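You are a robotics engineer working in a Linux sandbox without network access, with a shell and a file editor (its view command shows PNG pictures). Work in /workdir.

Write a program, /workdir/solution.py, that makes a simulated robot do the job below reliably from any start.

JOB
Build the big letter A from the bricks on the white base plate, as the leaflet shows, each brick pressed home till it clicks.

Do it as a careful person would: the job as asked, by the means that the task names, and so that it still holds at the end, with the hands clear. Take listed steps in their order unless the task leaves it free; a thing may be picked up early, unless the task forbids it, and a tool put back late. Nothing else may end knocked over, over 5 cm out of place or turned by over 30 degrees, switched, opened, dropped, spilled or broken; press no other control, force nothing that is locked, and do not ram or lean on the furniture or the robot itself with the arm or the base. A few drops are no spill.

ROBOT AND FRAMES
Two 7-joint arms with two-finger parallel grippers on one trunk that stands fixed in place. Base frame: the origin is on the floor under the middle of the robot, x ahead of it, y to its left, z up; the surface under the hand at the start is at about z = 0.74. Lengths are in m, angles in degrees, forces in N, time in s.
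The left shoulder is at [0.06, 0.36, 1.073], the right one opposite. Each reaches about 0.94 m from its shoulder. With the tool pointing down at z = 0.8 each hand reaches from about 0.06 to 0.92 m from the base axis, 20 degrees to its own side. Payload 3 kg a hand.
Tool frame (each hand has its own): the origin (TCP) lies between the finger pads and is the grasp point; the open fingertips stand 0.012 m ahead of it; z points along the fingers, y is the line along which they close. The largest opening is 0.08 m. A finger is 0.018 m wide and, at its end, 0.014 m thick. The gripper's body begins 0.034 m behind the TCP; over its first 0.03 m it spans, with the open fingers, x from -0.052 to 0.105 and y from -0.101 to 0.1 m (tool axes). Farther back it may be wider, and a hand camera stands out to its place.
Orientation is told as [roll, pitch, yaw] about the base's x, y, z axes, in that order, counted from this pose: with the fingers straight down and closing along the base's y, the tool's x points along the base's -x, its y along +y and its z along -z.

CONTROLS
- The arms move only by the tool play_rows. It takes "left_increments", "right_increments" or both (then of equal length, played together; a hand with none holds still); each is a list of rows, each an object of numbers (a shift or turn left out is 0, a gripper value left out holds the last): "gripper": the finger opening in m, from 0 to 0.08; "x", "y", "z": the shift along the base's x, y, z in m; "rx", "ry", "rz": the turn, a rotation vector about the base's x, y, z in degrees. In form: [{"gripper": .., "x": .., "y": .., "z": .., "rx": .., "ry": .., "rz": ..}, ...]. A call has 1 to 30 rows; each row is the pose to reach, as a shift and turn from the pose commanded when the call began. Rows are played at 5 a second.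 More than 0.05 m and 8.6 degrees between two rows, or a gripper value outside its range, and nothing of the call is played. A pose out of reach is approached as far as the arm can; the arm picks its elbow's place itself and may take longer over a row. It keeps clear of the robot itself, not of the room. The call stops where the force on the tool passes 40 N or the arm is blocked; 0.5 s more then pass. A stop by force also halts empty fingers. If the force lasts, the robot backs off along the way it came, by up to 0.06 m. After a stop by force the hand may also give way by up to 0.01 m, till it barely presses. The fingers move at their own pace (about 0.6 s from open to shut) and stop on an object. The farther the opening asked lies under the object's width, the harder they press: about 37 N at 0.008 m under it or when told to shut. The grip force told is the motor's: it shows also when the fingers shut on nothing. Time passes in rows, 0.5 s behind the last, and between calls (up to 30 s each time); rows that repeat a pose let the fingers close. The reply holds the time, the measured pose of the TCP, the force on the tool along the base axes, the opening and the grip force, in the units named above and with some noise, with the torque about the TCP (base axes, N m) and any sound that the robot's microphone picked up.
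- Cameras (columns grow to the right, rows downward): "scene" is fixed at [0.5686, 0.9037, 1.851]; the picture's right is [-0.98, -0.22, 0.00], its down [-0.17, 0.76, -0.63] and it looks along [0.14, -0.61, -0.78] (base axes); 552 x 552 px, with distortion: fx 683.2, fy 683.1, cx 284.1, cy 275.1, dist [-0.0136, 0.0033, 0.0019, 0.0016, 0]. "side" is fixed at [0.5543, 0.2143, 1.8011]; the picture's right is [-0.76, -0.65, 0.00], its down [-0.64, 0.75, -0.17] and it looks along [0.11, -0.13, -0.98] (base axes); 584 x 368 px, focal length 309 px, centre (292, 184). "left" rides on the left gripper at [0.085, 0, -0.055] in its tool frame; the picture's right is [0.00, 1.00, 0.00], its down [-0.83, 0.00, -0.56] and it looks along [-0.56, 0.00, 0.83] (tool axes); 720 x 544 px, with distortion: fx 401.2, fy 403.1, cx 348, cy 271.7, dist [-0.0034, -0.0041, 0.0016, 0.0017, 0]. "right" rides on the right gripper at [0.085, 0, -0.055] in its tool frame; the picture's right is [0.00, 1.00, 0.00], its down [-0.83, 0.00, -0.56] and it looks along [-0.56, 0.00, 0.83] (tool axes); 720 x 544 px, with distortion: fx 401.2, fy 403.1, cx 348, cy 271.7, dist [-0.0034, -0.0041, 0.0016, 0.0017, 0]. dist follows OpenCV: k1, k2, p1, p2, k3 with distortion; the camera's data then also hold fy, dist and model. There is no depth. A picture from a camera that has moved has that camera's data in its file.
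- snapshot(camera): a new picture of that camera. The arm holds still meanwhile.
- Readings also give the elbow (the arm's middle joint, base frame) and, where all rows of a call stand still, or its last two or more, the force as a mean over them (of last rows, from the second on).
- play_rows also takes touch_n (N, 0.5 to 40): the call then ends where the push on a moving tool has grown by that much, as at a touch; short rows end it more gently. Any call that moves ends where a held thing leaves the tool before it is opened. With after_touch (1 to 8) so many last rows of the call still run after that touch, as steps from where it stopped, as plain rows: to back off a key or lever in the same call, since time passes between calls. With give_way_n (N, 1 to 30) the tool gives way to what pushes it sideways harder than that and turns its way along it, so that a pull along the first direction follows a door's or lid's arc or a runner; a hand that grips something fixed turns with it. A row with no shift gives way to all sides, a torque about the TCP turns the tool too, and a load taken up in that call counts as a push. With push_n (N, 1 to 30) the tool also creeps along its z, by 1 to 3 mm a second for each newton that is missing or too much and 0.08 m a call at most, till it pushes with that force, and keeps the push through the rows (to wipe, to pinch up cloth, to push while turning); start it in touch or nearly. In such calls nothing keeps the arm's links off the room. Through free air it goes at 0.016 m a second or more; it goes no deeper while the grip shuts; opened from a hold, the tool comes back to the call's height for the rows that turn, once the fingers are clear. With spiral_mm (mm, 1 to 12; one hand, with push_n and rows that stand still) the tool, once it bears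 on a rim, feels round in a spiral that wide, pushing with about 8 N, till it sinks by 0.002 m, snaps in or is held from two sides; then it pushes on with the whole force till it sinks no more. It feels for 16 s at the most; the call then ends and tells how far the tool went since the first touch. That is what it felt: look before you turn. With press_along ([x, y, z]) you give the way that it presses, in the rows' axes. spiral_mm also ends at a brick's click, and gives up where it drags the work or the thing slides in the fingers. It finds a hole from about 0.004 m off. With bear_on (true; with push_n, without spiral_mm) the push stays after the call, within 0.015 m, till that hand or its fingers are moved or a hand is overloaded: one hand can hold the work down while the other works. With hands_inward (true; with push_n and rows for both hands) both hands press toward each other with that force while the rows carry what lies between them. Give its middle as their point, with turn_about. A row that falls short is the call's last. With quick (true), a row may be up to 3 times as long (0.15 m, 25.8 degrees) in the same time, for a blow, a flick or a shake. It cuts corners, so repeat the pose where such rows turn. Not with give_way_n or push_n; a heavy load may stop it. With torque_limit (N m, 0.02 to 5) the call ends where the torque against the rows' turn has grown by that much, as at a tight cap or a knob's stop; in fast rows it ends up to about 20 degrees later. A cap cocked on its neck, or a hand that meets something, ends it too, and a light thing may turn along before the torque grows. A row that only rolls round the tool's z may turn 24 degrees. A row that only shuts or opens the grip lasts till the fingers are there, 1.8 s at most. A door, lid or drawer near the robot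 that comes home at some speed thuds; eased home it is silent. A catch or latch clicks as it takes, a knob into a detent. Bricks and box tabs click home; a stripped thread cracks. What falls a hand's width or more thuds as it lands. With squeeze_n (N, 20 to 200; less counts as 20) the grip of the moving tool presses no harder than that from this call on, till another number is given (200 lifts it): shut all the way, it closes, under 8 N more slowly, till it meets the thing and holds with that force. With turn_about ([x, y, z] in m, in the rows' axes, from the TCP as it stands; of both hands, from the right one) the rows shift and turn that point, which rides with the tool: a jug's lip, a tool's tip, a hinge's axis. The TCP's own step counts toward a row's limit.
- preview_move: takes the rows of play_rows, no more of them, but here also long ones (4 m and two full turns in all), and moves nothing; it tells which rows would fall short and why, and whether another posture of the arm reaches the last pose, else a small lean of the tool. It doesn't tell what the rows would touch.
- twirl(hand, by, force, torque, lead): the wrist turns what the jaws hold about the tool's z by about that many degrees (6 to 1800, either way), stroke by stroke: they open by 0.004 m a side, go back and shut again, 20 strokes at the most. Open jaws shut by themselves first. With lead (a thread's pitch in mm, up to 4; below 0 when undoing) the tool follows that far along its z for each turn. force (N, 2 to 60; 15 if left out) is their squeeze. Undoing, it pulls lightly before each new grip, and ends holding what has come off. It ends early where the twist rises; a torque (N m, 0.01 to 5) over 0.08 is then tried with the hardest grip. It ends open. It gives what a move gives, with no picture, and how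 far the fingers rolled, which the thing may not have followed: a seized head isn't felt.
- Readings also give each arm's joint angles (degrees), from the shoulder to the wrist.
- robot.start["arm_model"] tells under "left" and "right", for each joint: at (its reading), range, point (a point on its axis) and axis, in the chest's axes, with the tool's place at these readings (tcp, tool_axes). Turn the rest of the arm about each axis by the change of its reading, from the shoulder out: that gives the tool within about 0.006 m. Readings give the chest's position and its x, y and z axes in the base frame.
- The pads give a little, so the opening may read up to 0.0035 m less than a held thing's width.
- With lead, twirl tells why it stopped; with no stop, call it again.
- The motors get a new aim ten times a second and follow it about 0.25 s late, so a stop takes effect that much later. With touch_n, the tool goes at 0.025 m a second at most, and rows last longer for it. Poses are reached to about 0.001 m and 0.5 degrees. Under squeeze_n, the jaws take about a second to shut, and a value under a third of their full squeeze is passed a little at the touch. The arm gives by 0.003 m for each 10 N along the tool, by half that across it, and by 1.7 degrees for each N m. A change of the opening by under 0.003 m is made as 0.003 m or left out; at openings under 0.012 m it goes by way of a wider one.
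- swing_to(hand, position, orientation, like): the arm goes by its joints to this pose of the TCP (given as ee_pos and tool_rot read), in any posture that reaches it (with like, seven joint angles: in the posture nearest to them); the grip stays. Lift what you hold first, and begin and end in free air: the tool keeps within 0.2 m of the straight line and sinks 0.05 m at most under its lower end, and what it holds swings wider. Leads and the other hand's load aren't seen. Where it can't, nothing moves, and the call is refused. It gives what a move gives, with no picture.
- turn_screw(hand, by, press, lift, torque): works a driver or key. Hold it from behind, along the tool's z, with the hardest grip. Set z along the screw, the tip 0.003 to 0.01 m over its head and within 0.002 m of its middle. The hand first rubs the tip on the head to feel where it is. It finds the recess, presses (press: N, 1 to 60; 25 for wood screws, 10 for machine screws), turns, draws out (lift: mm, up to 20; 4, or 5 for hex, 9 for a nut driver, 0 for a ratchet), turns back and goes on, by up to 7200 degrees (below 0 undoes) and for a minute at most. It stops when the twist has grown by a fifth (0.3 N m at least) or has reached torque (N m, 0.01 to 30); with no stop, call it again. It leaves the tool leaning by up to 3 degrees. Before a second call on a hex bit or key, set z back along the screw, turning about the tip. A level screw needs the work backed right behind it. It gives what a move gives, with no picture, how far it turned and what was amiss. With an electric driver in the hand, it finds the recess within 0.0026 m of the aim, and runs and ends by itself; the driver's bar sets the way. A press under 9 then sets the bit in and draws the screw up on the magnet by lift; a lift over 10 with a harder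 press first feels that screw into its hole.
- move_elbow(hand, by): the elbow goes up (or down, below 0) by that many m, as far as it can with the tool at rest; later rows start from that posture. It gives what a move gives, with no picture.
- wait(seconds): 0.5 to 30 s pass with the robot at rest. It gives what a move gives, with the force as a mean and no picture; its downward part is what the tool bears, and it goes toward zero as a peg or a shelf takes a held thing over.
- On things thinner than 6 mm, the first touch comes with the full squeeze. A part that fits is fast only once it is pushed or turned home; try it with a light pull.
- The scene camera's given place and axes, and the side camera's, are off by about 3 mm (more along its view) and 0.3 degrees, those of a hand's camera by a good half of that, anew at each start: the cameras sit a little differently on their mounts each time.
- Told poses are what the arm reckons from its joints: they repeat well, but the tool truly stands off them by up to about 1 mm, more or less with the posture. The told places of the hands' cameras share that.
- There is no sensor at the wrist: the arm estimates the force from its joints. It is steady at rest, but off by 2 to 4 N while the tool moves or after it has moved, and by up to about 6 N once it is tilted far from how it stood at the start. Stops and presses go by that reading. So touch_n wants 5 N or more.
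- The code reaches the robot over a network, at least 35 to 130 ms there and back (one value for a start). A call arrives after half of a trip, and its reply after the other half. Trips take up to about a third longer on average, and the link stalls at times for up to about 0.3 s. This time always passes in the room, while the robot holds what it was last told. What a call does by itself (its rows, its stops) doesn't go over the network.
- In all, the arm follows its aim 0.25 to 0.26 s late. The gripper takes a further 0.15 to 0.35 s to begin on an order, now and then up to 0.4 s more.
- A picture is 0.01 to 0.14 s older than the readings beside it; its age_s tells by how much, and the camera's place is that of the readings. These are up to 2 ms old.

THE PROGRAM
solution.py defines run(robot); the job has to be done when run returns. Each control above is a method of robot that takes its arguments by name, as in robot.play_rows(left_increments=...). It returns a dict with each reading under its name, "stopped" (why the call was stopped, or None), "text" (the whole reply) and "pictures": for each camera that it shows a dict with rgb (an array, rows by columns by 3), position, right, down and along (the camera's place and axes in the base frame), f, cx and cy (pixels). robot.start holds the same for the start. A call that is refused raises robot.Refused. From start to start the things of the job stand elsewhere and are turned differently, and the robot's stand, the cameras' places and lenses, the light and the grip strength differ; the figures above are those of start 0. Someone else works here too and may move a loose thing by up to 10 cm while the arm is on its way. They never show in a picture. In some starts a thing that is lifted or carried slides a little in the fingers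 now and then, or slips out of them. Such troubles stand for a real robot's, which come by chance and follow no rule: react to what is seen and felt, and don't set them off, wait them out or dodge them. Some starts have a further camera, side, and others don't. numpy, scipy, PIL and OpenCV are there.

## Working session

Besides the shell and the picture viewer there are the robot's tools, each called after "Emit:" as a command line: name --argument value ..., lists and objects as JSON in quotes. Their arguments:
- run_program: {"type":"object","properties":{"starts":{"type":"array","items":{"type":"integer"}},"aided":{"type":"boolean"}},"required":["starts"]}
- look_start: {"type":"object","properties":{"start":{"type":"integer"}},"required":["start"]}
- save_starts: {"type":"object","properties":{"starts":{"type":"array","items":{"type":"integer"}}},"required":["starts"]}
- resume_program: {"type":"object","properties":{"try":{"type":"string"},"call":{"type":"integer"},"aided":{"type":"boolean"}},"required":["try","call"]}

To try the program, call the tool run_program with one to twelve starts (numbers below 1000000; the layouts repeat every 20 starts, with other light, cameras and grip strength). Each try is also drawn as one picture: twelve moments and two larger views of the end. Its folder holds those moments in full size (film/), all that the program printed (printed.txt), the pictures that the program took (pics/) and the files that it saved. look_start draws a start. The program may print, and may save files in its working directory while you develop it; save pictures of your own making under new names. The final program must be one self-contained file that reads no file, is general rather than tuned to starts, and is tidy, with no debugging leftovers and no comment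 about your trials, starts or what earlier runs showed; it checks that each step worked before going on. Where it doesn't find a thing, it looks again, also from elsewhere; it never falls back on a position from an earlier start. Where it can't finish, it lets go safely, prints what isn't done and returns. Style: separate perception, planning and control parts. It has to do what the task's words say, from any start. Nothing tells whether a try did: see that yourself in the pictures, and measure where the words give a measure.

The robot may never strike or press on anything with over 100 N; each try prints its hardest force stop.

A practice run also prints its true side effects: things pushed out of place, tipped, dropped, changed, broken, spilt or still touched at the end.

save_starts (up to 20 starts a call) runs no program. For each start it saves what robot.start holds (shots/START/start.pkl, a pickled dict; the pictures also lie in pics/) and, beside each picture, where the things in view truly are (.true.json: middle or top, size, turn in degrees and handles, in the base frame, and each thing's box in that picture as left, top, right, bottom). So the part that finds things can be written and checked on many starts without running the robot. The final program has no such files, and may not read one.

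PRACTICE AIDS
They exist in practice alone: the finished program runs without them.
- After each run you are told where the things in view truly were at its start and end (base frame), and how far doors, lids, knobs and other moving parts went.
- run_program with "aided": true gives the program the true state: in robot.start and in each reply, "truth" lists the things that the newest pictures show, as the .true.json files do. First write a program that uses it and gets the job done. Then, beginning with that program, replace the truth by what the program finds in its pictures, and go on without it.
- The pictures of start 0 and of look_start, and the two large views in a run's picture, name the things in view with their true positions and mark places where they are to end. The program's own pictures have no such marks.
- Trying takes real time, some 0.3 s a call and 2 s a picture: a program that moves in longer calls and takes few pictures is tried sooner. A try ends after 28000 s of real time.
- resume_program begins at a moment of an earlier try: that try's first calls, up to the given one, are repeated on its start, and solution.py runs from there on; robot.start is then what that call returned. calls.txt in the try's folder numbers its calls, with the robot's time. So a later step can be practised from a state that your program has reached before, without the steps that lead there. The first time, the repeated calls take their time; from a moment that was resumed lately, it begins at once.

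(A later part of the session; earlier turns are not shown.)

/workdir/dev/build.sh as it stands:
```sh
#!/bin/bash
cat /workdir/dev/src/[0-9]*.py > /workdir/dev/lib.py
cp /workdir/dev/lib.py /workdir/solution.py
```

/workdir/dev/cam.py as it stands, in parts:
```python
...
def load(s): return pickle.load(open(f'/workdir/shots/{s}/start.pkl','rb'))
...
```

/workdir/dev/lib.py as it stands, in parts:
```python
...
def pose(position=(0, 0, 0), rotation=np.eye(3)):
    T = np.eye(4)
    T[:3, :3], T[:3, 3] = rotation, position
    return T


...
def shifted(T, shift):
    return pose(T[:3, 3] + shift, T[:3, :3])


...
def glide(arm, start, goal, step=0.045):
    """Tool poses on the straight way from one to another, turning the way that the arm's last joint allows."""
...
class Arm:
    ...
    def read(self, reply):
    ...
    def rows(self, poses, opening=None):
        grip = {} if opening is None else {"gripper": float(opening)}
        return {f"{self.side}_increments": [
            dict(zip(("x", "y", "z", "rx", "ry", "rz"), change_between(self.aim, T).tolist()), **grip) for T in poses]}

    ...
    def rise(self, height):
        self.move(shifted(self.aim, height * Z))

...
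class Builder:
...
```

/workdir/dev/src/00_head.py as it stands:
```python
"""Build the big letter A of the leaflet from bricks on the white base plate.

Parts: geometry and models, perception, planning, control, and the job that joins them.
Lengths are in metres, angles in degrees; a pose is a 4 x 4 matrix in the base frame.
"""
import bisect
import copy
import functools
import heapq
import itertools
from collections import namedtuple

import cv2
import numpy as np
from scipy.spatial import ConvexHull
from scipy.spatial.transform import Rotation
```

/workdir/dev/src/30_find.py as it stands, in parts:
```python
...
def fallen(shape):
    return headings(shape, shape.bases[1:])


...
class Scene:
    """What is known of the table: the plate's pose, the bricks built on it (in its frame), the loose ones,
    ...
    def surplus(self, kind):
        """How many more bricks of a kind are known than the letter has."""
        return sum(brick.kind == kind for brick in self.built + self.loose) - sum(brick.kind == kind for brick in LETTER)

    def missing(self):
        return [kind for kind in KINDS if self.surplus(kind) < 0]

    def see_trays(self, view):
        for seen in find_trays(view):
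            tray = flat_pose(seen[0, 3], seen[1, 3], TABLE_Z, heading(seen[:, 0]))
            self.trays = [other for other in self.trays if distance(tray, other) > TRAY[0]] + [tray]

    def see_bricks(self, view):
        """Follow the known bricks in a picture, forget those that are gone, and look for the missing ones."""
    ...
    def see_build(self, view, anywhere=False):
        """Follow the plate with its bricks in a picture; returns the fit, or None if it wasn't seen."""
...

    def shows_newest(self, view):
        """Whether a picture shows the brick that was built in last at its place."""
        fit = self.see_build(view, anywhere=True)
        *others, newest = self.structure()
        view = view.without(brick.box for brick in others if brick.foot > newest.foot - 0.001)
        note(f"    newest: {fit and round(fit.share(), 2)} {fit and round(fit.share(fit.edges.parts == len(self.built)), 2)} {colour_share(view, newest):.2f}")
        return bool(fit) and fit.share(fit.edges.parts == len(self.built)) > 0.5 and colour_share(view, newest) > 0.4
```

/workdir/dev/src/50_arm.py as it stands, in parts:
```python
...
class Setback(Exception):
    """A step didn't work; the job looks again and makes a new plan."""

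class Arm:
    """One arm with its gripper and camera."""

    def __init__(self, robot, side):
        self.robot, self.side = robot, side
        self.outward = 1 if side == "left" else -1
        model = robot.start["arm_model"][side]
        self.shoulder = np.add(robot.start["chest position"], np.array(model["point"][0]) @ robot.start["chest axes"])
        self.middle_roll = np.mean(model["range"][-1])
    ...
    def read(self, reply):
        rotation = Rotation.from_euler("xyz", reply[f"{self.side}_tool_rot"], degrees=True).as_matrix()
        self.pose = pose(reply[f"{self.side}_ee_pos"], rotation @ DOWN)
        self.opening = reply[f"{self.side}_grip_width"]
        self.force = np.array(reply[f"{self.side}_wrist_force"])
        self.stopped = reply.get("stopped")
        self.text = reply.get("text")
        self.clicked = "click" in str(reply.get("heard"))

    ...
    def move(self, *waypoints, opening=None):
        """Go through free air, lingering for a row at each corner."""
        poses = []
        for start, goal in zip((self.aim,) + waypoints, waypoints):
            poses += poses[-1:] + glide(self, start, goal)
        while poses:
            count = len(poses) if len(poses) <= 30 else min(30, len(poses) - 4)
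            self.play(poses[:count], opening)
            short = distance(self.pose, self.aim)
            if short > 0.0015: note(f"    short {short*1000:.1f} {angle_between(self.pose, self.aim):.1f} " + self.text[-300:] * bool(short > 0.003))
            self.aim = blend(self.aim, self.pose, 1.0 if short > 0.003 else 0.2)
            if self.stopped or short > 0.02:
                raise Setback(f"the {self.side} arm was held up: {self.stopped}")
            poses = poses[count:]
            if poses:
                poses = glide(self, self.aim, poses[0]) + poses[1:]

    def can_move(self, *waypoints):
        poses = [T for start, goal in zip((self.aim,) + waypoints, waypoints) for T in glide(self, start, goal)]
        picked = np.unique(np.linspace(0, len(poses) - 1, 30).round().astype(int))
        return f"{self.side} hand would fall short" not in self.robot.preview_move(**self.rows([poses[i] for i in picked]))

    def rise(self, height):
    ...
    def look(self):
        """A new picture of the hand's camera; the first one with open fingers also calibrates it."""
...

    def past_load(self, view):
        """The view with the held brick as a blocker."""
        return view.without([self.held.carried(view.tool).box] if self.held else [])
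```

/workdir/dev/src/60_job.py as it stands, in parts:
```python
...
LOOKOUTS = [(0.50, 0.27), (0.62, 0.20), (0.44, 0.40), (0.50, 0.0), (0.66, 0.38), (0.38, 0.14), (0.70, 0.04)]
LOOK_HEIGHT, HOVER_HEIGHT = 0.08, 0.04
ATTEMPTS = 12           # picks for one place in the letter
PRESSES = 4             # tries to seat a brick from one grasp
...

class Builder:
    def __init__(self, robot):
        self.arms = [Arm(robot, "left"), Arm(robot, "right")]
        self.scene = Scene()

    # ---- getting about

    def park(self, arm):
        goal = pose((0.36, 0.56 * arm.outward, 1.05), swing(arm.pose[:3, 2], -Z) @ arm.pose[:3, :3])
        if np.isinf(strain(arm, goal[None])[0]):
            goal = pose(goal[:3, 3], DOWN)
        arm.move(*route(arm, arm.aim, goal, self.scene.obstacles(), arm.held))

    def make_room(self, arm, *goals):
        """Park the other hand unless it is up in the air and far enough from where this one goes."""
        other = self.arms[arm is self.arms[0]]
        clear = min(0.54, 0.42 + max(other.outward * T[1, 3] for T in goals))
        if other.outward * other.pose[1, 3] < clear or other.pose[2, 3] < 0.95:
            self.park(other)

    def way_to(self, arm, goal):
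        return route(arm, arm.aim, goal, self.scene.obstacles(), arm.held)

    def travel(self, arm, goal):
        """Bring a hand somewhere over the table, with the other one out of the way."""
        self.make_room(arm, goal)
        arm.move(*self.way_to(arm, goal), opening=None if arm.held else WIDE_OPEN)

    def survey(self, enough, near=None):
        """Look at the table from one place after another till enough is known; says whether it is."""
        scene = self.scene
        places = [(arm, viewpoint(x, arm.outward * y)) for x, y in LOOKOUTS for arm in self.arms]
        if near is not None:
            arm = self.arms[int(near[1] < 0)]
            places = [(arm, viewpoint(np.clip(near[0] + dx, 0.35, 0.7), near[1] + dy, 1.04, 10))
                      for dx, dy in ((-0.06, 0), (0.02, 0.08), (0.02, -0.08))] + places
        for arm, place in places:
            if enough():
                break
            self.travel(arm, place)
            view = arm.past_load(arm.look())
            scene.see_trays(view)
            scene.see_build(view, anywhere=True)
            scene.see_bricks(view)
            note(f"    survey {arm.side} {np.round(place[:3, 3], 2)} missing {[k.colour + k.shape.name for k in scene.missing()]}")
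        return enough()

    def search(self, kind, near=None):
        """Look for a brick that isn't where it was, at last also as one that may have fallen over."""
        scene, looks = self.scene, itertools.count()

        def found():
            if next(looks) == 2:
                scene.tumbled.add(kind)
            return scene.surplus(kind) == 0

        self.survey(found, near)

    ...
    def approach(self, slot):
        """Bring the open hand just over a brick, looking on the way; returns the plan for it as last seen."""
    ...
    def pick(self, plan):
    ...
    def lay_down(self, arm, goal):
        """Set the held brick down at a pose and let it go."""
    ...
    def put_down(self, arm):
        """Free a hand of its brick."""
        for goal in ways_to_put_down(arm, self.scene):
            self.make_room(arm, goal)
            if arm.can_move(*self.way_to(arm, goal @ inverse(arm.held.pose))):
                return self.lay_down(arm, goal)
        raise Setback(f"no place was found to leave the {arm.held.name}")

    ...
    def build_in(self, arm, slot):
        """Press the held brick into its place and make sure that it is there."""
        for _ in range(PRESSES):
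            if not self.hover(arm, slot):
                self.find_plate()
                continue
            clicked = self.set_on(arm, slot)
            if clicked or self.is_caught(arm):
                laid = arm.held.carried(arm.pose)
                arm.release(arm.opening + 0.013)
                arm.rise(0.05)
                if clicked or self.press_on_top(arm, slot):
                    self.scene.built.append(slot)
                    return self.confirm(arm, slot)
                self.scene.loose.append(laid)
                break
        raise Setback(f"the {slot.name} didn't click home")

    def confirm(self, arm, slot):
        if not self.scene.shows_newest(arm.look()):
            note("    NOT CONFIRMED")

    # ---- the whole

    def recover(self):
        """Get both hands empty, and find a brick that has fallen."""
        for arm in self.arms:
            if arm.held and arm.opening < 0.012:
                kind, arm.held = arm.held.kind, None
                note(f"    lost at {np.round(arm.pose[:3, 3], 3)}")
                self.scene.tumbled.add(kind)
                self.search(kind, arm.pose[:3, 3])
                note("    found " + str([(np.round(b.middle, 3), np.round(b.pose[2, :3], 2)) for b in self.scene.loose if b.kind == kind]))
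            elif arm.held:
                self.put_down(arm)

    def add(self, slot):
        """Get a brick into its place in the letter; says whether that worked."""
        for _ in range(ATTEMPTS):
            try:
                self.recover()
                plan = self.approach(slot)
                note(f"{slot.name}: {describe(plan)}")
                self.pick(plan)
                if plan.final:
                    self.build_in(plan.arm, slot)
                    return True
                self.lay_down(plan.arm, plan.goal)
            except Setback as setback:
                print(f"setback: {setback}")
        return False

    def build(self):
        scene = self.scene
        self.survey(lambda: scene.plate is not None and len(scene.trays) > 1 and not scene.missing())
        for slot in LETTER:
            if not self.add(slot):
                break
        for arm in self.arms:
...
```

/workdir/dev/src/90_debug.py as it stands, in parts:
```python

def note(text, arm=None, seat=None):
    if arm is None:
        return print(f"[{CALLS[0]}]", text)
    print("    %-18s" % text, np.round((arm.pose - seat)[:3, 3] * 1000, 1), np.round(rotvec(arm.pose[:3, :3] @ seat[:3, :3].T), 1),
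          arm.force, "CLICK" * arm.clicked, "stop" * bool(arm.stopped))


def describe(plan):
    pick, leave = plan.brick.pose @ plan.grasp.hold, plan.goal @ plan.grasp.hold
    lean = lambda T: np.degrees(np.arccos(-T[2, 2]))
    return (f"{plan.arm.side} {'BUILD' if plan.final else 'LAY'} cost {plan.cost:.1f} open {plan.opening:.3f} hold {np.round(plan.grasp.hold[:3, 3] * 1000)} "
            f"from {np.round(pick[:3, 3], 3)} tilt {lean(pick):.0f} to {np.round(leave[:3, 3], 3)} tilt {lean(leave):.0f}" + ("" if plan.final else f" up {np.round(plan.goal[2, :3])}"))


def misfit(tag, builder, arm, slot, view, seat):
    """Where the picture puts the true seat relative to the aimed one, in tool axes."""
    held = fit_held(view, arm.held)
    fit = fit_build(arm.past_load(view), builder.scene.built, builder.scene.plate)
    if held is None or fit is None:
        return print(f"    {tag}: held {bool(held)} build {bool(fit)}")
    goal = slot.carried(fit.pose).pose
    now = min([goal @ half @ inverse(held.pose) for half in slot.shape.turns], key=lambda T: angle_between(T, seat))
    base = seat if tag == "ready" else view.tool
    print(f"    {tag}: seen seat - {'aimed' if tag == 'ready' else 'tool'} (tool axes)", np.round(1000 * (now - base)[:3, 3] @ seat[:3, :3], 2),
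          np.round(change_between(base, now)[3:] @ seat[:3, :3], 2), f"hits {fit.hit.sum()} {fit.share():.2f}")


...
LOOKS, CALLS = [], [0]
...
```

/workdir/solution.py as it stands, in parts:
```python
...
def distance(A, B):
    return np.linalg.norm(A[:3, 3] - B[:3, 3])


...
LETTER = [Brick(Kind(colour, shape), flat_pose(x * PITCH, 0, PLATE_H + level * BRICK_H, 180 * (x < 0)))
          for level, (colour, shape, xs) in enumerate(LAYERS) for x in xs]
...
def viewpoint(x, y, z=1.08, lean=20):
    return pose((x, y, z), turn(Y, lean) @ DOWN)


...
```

```bash
cd /workdir; python - <<'EOF'
import pickle, numpy as np
np.set_printoptions(precision=3, suppress=True, linewidth=160)
s = pickle.load(open("shots/0/start.pkl","rb"))
for side in ("left","right"):
    m = s["arm_model"][side]
    for k,v in m.items(): print(side, k, np.array(v).round(3).tolist())
for i in range(0,20,3):
    s = pickle.load(open(f"shots/{i}/start.pkl","rb"))
    print(i, s["left_joint angles"], s["right_joint angles"], s["chest position"])
print([k for k in s])
EOF
cat dev/lib.py > solution.py; cat >> solution.py <<'EOF'

def run(robot):
    global BUILDER
    BUILDER = b = Builder(robot)
    arm = b.arms[0]
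    def show(r):
        print(r.get("stopped"), r["t"], r["left_joint angles"], r["left_elbow"], r["left_ee_pos"], r["left_tool_rot"])
        arm.read(r); arm.aim = arm.pose
    show(robot.start)
    def test():
        goal = pose((0.628, -0.076, 0.83), arm.pose[:3,:3])
        ws = [shifted(arm.pose, 0.02*Z), shifted(goal, 0.05*Z), goal]
        poses = [T for start, g in zip([arm.aim] + ws, ws) for T in glide(arm, start, g)]
        print(robot.preview_move(**arm.rows(poses[:30]))["text"])
    arm.rise(0.1)
    r = robot.move_elbow(hand="left", by=0.1); show(r); print(r["text"][-300:]); test()
    r = robot.move_elbow(hand="left", by=-0.05); show(r); test()
    r = robot.swing_to(hand="left", position=r["left_ee_pos"], orientation=r["left_tool_rot"], like=[7,-8,6,133,1,55,12]); show(r); test()
    print(r["text"][-300:])
EOF
```

```text
left at [6.94, -8.14, 6.07, 133.12, 0.97, 54.9, 12.29]
left range [[-164.0, 164.0], [-99.0, 99.0], [-164.0, 164.0], [6.0, 174.0], [-164.0, 164.0], [-33.0, 179.0], [-209.0, 119.0]]
left point [[0.06, 0.36, 0.0], [0.06, 0.36, 0.0], [0.016, 0.365, 0.313], [0.095, 0.347, 0.324], [0.448, 0.268, 0.172], [0.448, 0.268, 0.172], [0.534, 0.249, 0.065]]
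left axis [[0.0, 0.0, -1.0], [0.121, 0.993, 0.0], [0.14, -0.017, -0.99], [0.224, 0.974, 0.015], [-0.8, 0.175, 0.574], [0.215, 0.977, 0.001], [-0.002, -0.001, 1.0]]Traceback (most recent call last):
  File "<stdin>", line 6, in <module>
numpy._core._exceptions._UFuncOutputCastingError: Cannot cast ufunc 'multiply' output from dtype('float64') to dtype('bool') with casting rule 'same_kind'
```

Emit:
resume_program --try "018_start15" --call 151

```text
start 15: the program ran to its end; ended at 166 s after 7 calls; force stops 0; side effects: none; picture: runs/020_start15/film.png
truly, at the start (base frame, m): white base plate middle [0.569, -0.073, 0.745], turned 177.0 degrees; blue two-by-three brick middle [0.58, -0.332, 0.757], turned -70.0 degrees; blue two-by-three brick middle [0.485, -0.23, 0.757], turned -91.0 degrees; orange two-by-three brick middle [0.524, -0.407, 0.757], turned -175.0 degrees; orange two-by-three brick middle [0.44, 0.369, 0.757], turned -96.0 degrees; red two-by-three brick middle [0.474, -0.312, 0.757], turned -99.0 degrees; red two-by-three brick middle [0.568, -0.242, 0.757], turned -91.0 degrees; green two-by-three brick middle [0.518, 0.202, 0.757], turned -87.0 degrees; green two-by-three brick middle [0.437, 0.287, 0.757], turned -87.0 degrees; yellow two-by-ten brick middle [0.606, 0.312, 0.757], turned -93.0 degrees; blue two-by-three brick middle [0.521, 0.283, 0.757], turned -92.0 degrees; blue two-by-three brick middle [0.524, 0.365, 0.757], turned -90.0 degrees; orange two-by-three brick middle [0.63, -0.415, 0.757], turned -104.0 degrees; orange two-by-three brick middle [0.463, -0.393, 0.757], turned -97.0 degrees; pink two-by-six brick middle [0.647, -0.286, 0.757], turned -101.0 degrees; pink two-by-two sloped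 brick middle [0.434, 0.205, 0.757], turned -87.0 degrees
truly, at the end (base frame, m): white base plate middle [0.571, -0.072, 0.745], turned 177.0 degrees; blue two-by-three brick middle [0.58, -0.332, 0.757], turned -70.0 degrees; blue two-by-three brick middle [0.485, -0.23, 0.757], turned -91.0 degrees; orange two-by-three brick middle [0.524, -0.407, 0.757], turned -175.0 degrees; orange two-by-three brick middle [0.643, -0.076, 0.777], turned -3.0 degrees; red two-by-three brick middle [0.515, -0.069, 0.797], turned -3.0 degrees; red two-by-three brick middle [0.627, -0.075, 0.797], turned -3.0 degrees; green two-by-three brick middle [0.518, 0.202, 0.757], turned -87.0 degrees; green two-by-three brick middle [0.437, 0.287, 0.757], turned -87.0 degrees; yellow two-by-ten brick middle [0.606, 0.312, 0.757], turned -93.0 degrees; blue two-by-three brick middle [0.499, -0.069, 0.758], turned -3.0 degrees; blue two-by-three brick middle [0.643, -0.076, 0.758], turned -3.0 degrees; orange two-by-three brick middle [0.499, -0.069, 0.777], turned -3.0 degrees; orange two-by-three brick middle [0.463, -0.393, 0.757], turned -97.0 degrees; pink two-by-six brick middle [0.647, -0.286, 0.757], turned -101.0 degrees; pink two-by-two sloped brick middle [0.434, 0.205, 0.757], turned -87.0 degrees
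None 160.2 [97.2, -26.0, -100.3, 155.7, -54.5, 31.5, -41.4] [0.16, 0.5001, 1.3511] [0.4348, 0.3071, 0.8412] [-0.3, -0.3, -87.3]
None 163.0 [35.4, -18.8, -29.6, 158.1, -13.9, 39.1, -69.3] [0.056, 0.413, 1.3951] [0.4354, 0.3069, 0.9417] [0.0, -0.4, -87.3]
ght_torque: [-0.06, -0.32, -0.04]
right_grip_width: 0.044
right_grasp_force: 0.1
right_joint angles: [-11.1, -34.7, -21.6, 153.1, -14.0, 60.3, -18.7]
right_elbow: [-0.0608, -0.367, 1.376]
chest position: [-0.0001, -0.0001, 1.073]
chest axes: [[1.0, 0.0, 0.0], [0.0, 1.0, 0.0001], [0.0, -0.0001, 1.0]]
every row is in reach
None 164.6 [69.3, -35.5, -65.9, 155.5, -43.4, 49.7, -47.8] [0.075, 0.533, 1.35] [0.4356, 0.3069, 0.9417] [0.0, -0.4, -87.3]
every row is in reach
None 165.5 [68.0, -34.0, -64.7, 155.7, -41.7, 48.6, -49.1] [0.074, 0.5251, 1.3549] [0.4356, 0.3072, 0.9416] [0.0, -0.5, -87.3]
every row is in reach
]
right_torque: [-0.06, -0.18, -0.24]
right_grip_width: 0.044
right_grasp_force: 0.1
right_joint angles: [-11.1, -34.7, -21.6, 153.1, -14.0, 60.3, -18.7]
right_elbow: [-0.0608, -0.367, 1.376]
chest position: [-0.0, 0.0005, 1.073]
chest axes: [[1.0, 0.0, 0.0], [0.0, 1.0, -0.0005], [0.0, 0.0005, 1.0]]
```

```bash
cd /workdir; cat runs/020_start15/printed.txt | head -0; grep -c "NOT CONFIRMED" runs/018_*/printed.txt; cat dev/data.py | head -40; python - <<'EOF'
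import json, glob, numpy as np
for i in range(20):
    things = {}
    for f in glob.glob(f"shots/{i}/pics/*.true.json"):
        d = json.load(open(f))
        for t in (d if isinstance(d, list) else d.get("things", d)):
            things[t["name"]] = t
    if i == 0: print([ (k, v) for k,v in things.items() if "brick" not in k])
    p = things["white base plate"]
    l = [v for k,v in things.items() if "leaflet" in k]
    print(i, {k:p[k] for k in p if k not in ("name","box")}, [{k:x[k] for k in x if k not in ("name","box")} for x in l])
EOF
```

```text
runs/018_start14/printed.txt:0
runs/018_start15/printed.txt:0
runs/018_start21/printed.txt:0
runs/018_start30/printed.txt:0
from util import *
def all_truth(ts):
    d={}
    for t in ts: d[(t['name'],tuple(t['centre']))]=t
    return list(d.values())
def samples(tags=('survey','plate','look','start')):
    for f in sorted(glob.glob('/workdir/runs/006_start*/log.pkl')):
        for e in pickle.load(open(f,'rb')):
            if e['tag'].split()[0] in tags: yield f[18:25]+' '+e['tag'][:6]+' '+e['hand'],e['pic'],e['truth']
    if 'start' in tags:
      for s in range(20):
        st=pickle.load(open(f'/workdir/shots/{s}/start.pkl','rb'))
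        for h in('left','right'):
            yield f'shot{s} {h}',st['pictures'][h],json.load(open(f'/workdir/shots/{s}/pics/000_{h}.true.json'))['things']
[('white base plate', {'name': 'white base plate', 'centre': [0.741, 0.082, 0.745], 'size': [0.224, 0.096, 0.011], 'yaw': 36.0, 'tilt': 0, 'foot_top_z': [0.74, 0.751], 'box': [91, 216, 300, 386]})]
0 {'centre': [0.741, 0.082, 0.745], 'size': [0.224, 0.096, 0.011], 'yaw': 36.0, 'tilt': 0, 'foot_top_z': [0.74, 0.751]} []
1 {'centre': [0.658, 0.074, 0.745], 'size': [0.224, 0.096, 0.011], 'yaw': -151.0, 'tilt': 0, 'foot_top_z': [0.74, 0.751]} []
2 {'centre': [0.612, -0.015, 0.745], 'size': [0.224, 0.096, 0.011], 'yaw': 160.0, 'tilt': 0, 'foot_top_z': [0.74, 0.751]} []
3 {'centre': [0.606, -0.004, 0.745], 'size': [0.224, 0.096, 0.011], 'yaw': -26.0, 'tilt': 0, 'foot_top_z': [0.74, 0.751]} []
4 {'centre': [0.595, 0.007, 0.745], 'size': [0.224, 0.096, 0.011], 'yaw': -150.0, 'tilt': 0, 'foot_top_z': [0.74, 0.751]} []
5 {'centre': [0.489, -0.069, 0.745], 'size': [0.224, 0.096, 0.011], 'yaw': -149.0, 'tilt': 0, 'foot_top_z': [0.74, 0.751]} []
6 {'centre': [0.64, 0.041, 0.745], 'size': [0.224, 0.096, 0.011], 'yaw': 162.0, 'tilt': 0, 'foot_top_z': [0.74, 0.751]} []
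7 {'centre': [0.576, -0.041, 0.745], 'size': [0.224, 0.096, 0.011], 'yaw': -14.0, 'tilt': 0, 'foot_top_z': [0.74, 0.751]} []
8 {'centre': [0.626, 0.005, 0.745], 'size': [0.224, 0.096, 0.011], 'yaw': -95.0, 'tilt': 0, 'foot_top_z': [0.74, 0.751]} []
9 {'centre': [0.67, 0.035, 0.745], 'size': [0.224, 0.096, 0.011], 'yaw': -145.0, 'tilt': 0, 'foot_top_z': [0.74, 0.751]} []
10 {'centre': [0.536, 0.05, 0.745], 'size': [0.224, 0.096, 0.011], 'yaw': 156.0, 'tilt': 0, 'foot_top_z': [0.74, 0.751]} []
11 {'centre': [0.661, 0.012, 0.745], 'size': [0.224, 0.096, 0.011], 'yaw': -17.0, 'tilt': 0, 'foot_top_z': [0.74, 0.751]} []
12 {'centre': [0.57, 0.054, 0.745], 'size': [0.224, 0.096, 0.011], 'yaw': -83.0, 'tilt': 0, 'foot_top_z': [0.74, 0.751]} []
13 {'centre': [0.495, -0.062, 0.745], 'size': [0.224, 0.096, 0.011], 'yaw': 153.0, 'tilt': 0, 'foot_top_z': [0.74, 0.751]} []
14 {'centre': [0.768, 0.067, 0.745], 'size': [0.224, 0.096, 0.011], 'yaw': 142.0, 'tilt': 0, 'foot_top_z': [0.74, 0.751]} []
15 {'centre': [0.569, -0.073, 0.745], 'size': [0.224, 0.096, 0.011], 'yaw': 177.0, 'tilt': 0, 'foot_top_z': [0.74, 0.751]} []
16 {'centre': [0.707, -0.098, 0.745], 'size': [0.224, 0.096, 0.011], 'yaw': 145.0, 'tilt': 0, 'foot_top_z': [0.74, 0.751]} []
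17 {'centre': [0.591, -0.166, 0.745], 'size': [0.224, 0.096, 0.011], 'yaw': -157.0, 'tilt': 0, 'foot_top_z': [0.74, 0.751]} []
18 {'centre': [0.695, 0.031, 0.745], 'size': [0.224, 0.096, 0.011], 'yaw': 21.0, 'tilt': 0, 'foot_top_z': [0.74, 0.751]} []
19 {'centre': [0.719, -0.007, 0.745], 'size': [0.224, 0.096, 0.011], 'yaw': 10.0, 'tilt': 0, 'foot_top_z': [0.74, 0.751]} []
```

```bash
cd /workdir; python - <<'EOF'
import json, glob, numpy as np
from PIL import Image
names=set()
for i in range(20):
    for f in glob.glob(f"shots/{i}/pics/*.true.json"):
        d = json.load(open(f))
        for t in d["things"]:
            if "brick" not in t["name"] and "plate" not in t["name"]: print(i, f[-20:], t)
ims=[Image.open(f"shots/{i}/pics/000_scene.png").crop((120,130,480,430)) for i in range(20)]
W=Image.new("RGB",(360*5,300*4))
for i,im in enumerate(ims): W.paste(im,(360*(i%5),300*(i//5)))
W.save("dev/a.png")
EOF
```

```text
(no output)
```

View /workdir/dev/a.png

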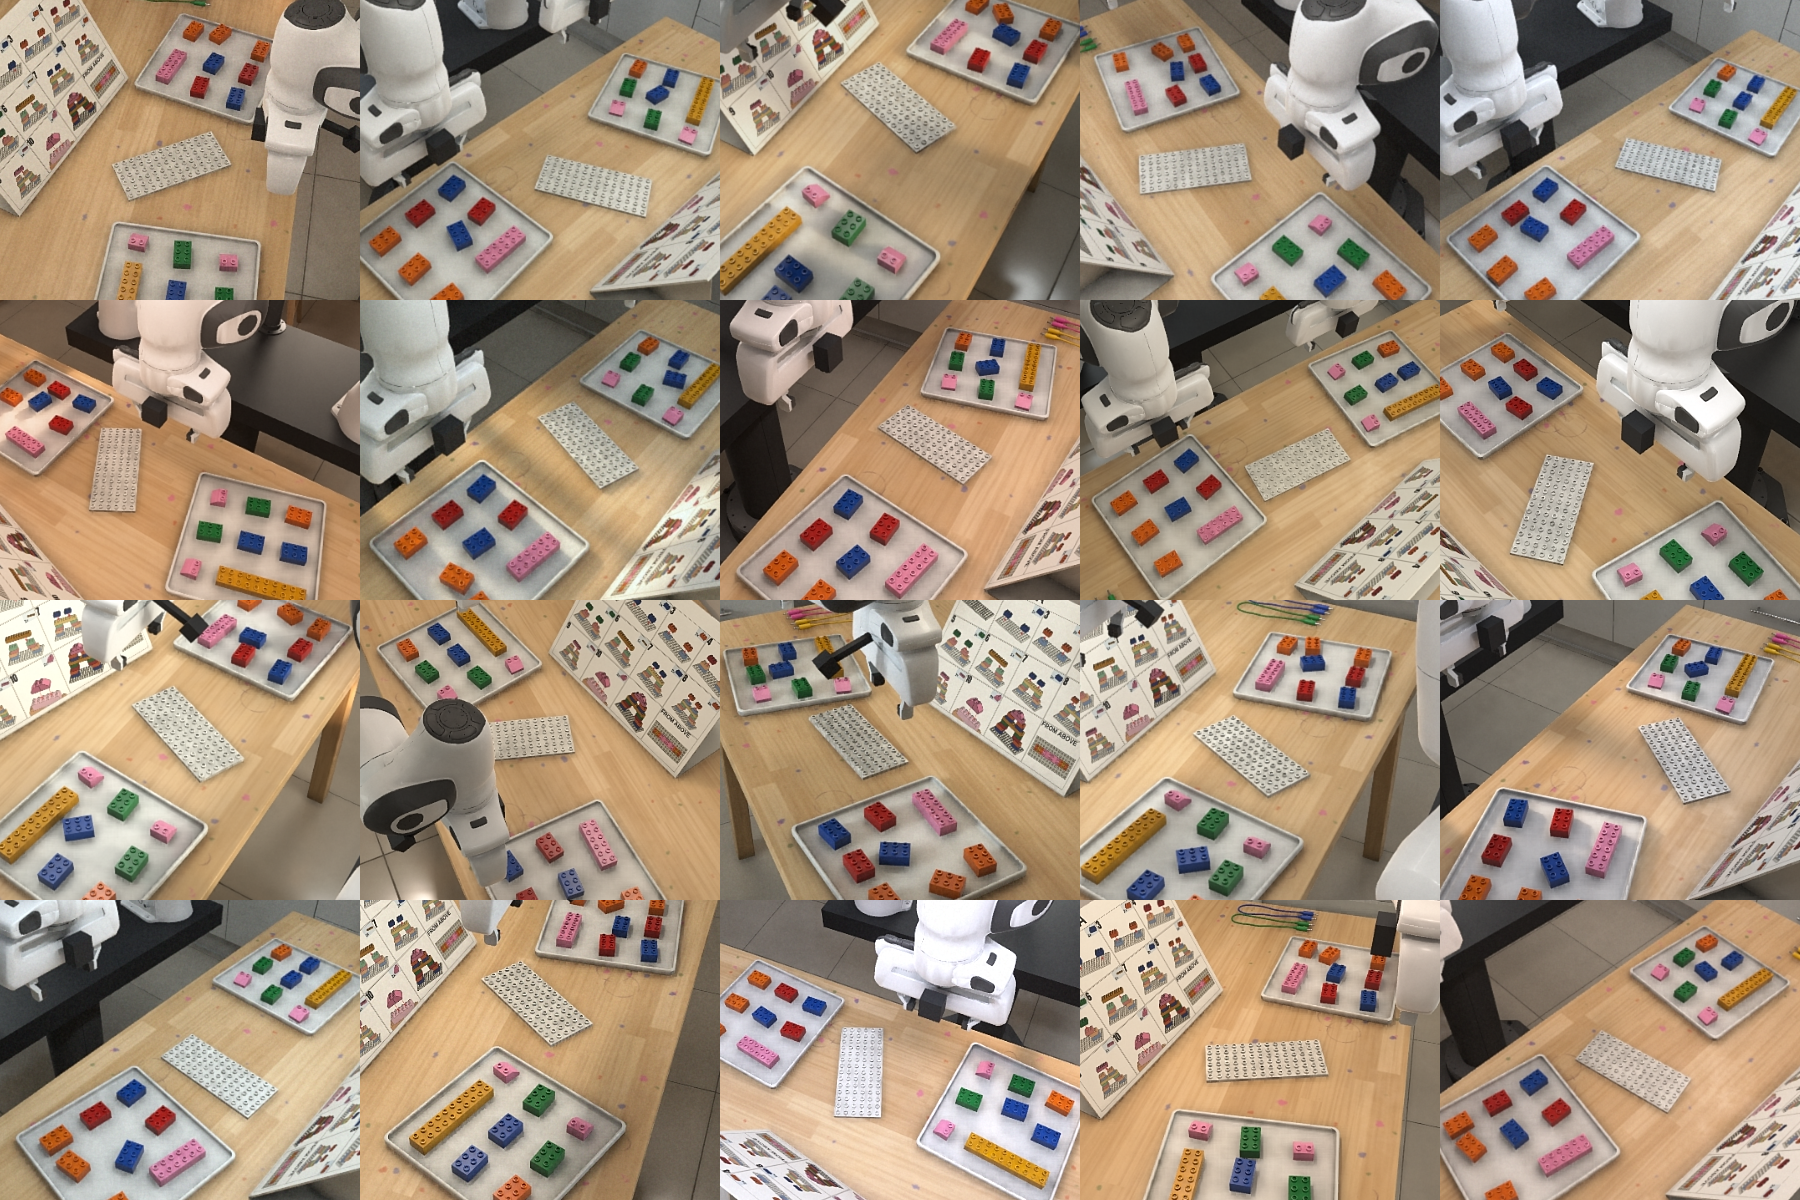

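```bash
cd /workdir; python - <<'EOF'
import re
def sub(path, old, new, count=1):
    s = open(path).read()
    assert s.count(old) >= 1, (path, old)
    open(path, "w").write(s.replace(old, new, count))
A, J, F, D = ("dev/src/" + n for n in ("50_arm.py", "60_job.py", "30_find.py", "90_debug.py"))

sub(A, '''class Arm:''', '''class HeldUp(Setback):
    """An arm met something, or fell short, on a way that was taken to be free."""


class Arm:''')
sub(A, '''        self.stopped = reply.get("stopped")
''', '''        self.wound = abs(reply[f"{self.side}_joint angles"][2]) > 45     # the elbow has wandered aside
        self.stopped = reply.get("stopped")
''')
sub(A, '''raise Setback(f"the {self.side} arm was held up: {self.stopped}")''', '''raise HeldUp(f"the {self.side} arm was held up: {self.stopped or 'it fell short'}")''')
sub(A, '''    def can_move(self, *waypoints):
''', '''    def unwind(self):
        """Raise an elbow that has wandered aside, before the shoulder's joints run out."""
        if self.wound:
            with contextlib.suppress(self.robot.Refused):
                reply = self.robot.move_elbow(hand=self.side, by=0.15)
                note(f"    unwound {self.side} {reply[self.side + '_joint angles']}")
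                self.read(reply)
            self.wound = False

    def can_move(self, *waypoints):
        self.unwind()
''')
sub(A, '''        return f"{self.side} hand would fall short" not in self.robot.preview_move(**self.rows([poses[i] for i in picked]))
''', '''        try:
            preview = self.robot.preview_move(**self.rows([poses[i] for i in picked]))
        except self.robot.Refused:
            return False
        if "short" in preview["text"]: note("    " + preview["text"][:200])
        return f"{self.side} hand would fall short" not in preview
''')
sub(A, '''

    def past_load''', '''
    def past_load''')
sub("dev/src/00_head.py", "import copy", "import contextlib\nimport copy")

sub(F, '''    def shows_newest(self, view):
        """Whether a picture shows the brick that was built in last at its place."""
        fit = self.see_build(view, anywhere=True)
''', '''    def shows_newest(self, view):
        """Whether a picture shows the brick that was built in last at its place."""
        fit = self.see_build(view, anywhere=True)
''')

s = open(J).read()
a, b = s.index("    def survey(self, enough"), s.index("    def search(self, kind")
s = s[:a] + '''    def views(self, near=None):
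        """Pictures from one place after another: first about a point, then all over the table."""
        places = [(arm, viewpoint(x, arm.outward * y)) for x, y in LOOKOUTS for arm in self.arms]
        if near is not None:
            arm = self.arms[int(near[1] < 0)]
            places = [(arm, viewpoint(np.clip(near[0] + dx, 0.35, 0.7), near[1] + dy, 1.04, 10))
                      for dx, dy in ((-0.06, 0), (0.02, 0.08), (0.02, -0.08))] + places
        for arm, place in places:
            self.make_room(arm, place)
            if arm.can_move(*self.way_to(arm, place)):
                self.travel(arm, place)
                note(f"    view {arm.side} {np.round(place[:3, 3], 2)} missing {[k.colour + k.shape.name for k in self.scene.missing()]}")
                yield arm.past_load(arm.look())

    def survey(self, enough, near=None):
        """Look at the table till enough is known; says whether it is."""
        views = self.views(near)
        while not enough() and (view := next(views, None)):
            self.scene.see_trays(view)
            self.scene.see_build(view, anywhere=True)
            self.scene.see_bricks(view)
        return enough()

''' + s[b:]
a = s.index("    def confirm(self")
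s = s[:a] + '''    def confirm(self, arm, slot):
        """See the new brick in its place, from elsewhere if need be; else find where it has got to."""
        scene = self.scene
        views = itertools.chain([arm.look()], itertools.islice(self.views(scene.plate[:3, 3]), 5))
        if not any(scene.shows_newest(view) for view in views):
            scene.built.remove(slot)
            self.search(slot.kind, scene.plate[:3, 3])
            if scene.surplus(slot.kind) < 0:
                raise Impasse(f"a {slot.name} clicked, but isn't seen in its place")
            raise Setback(f"the {slot.name} came off again")

    # ---- the whole

    def recover(self):
        """Get both hands empty, and find a brick that has fallen."""
        for arm in self.arms:
            if arm.held and arm.opening < 0.012:
                kind, arm.held = arm.held.kind, None
                note(f"    lost at {np.round(arm.pose[:3, 3], 3)}")
                self.scene.tumbled.add(kind)
                self.search(kind, arm.pose[:3, 3])
                note("    found " + str([(np.round(b.middle, 3), np.round(b.pose[2, :3], 2)) for b in self.scene.loose if b.kind == kind]))
            elif arm.held:
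                self.put_down(arm)

    def back_off(self):
        """After a hold-up: both hands up and aside, and a new look at the table."""
        self.hold_ups += 1
        if self.hold_ups > MOST_HOLD_UPS:
            raise Impasse("the arms keep being held up")
        self.withdraw()
        looks = itertools.count()
        self.survey(lambda: next(looks) >= 2)

    def withdraw(self):
        for arm in sorted(self.arms, key=lambda arm: -arm.pose[2, 3]):
            with contextlib.suppress(Setback):
                arm.rise(np.clip(1.0 - arm.pose[2, 3], 0.01, 0.1))
                arm.unwind()
                self.park(arm)

    def persist(self, step):
        """Repeat a step till it says that it is done, putting things in order after each setback."""
        trouble = None
        for _ in range(ATTEMPTS):
            try:
                if isinstance(trouble, HeldUp):
                    self.back_off()
                trouble = None
                self.recover()
                if step():
                    return
            except Setback as setback:
                print(f"Setback: {setback}.")
                note(f"SETBACK {setback}")
                trouble = setback
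        raise Impasse(trouble or "no way was found to go on")

    def take_stock(self):
        scene = self.scene
        self.survey(lambda: scene.plate is not None and len(scene.trays) > 1 and not scene.missing())
        if scene.plate is None:
            raise Setback("the plate can't be found")
        return True

    def work_on(self, slot):
        """Build a brick into a place of the letter, or else move one as a step towards that; says which."""
        if slot in self.scene.built:
            self.confirm(min(self.arms, key=lambda arm: distance(arm.pose, self.scene.plate)), slot)
            return True
        plan = self.approach(slot)
        note(f"{slot.name}: {describe(plan)}")
        self.pick(plan)
        if plan.final:
            self.build_in(plan.arm, slot)
        else:
            self.lay_down(plan.arm, plan.goal)
        return False

    def build(self):
        try:
            self.persist(self.take_stock)
            for slot in LETTER:
                self.persist(functools.partial(self.work_on, slot))
        except Impasse as impasse:
            print(f"Giving up: {impasse}.")
            with contextlib.suppress(Impasse):
                self.persist(lambda: True)
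        self.withdraw()
        left = [slot.name for slot in LETTER if slot not in self.scene.built]
        print(f"Not built in: {', '.join(left)}." if left else "The letter A is built; each brick clicked home.")


def run(robot):
    Builder(robot).build()
'''
s = s.replace('''                    self.scene.built.append(slot)
                    return self.confirm(arm, slot)
''', '''                    return self.scene.built.append(slot)
''')
s = s.replace('''        self.scene = Scene()
''', '''        self.scene = Scene()
        self.hold_ups = 0
''')
s = s.replace('''

class Builder:''', '''MOST_HOLD_UPS = 5


class Impasse(Exception):
    """The job can't be finished."""


class Builder:''').replace("home\nMOST_HOLD", "home\nMOST_HOLD")
s = s.replace("ATTEMPTS = 12           # picks for one place in the letter", "ATTEMPTS = 14           # tries at one place in the letter")
open(J, "w").write(s)

s = open(D).read()
s = s.replace('''def note(text, arm=None, seat=None):
    if arm is None:
        return print(f"[{CALLS[0]}]", text)
    print("    %-18s" % text''', '''def jot(*things):
    import os
    if os.path.exists("solution.py") and not os.path.exists("dev"):
        print(*things, file=open("notes.txt", "a"))
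    else:
        print(*things)


def note(text, arm=None, seat=None):
    if arm is None:
        return jot(f"[{CALLS[0]}]", text)
    jot("    %-18s" % text''').replace("return print(f\"    {tag}", "return jot(f\"    {tag}").replace("    print(f\"    {tag}", "    jot(f\"    {tag}")
open(D, "w").write(s)
EOF
sed -n 1,22p dev/src/60_job.py; dev/build.sh; python -c "import sys; sys.path.insert(0,'dev'); import lib"; ls runs/018_start15
```

```text
# ============================================================ the job

LOOKOUTS = [(0.50, 0.27), (0.62, 0.20), (0.44, 0.40), (0.50, 0.0), (0.66, 0.38), (0.38, 0.14), (0.70, 0.04)]
LOOK_HEIGHT, HOVER_HEIGHT = 0.08, 0.04
ATTEMPTS = 14           # tries at one place in the letter
PRESSES = 4             # tries to seat a brick from one grasp
STUD_FORCE = 3.3        # about what it takes to press one stud home
MOST_HOLD_UPS = 5


class Impasse(Exception):
    """The job can't be finished."""


class Builder:
    def __init__(self, robot):
        self.arms = [Arm(robot, "left"), Arm(robot, "right")]
        self.scene = Scene()
        self.hold_ups = 0

alias.txt
calls.txt
film
film.png
looks.pkl
pics
printed.txt
solution.py
```

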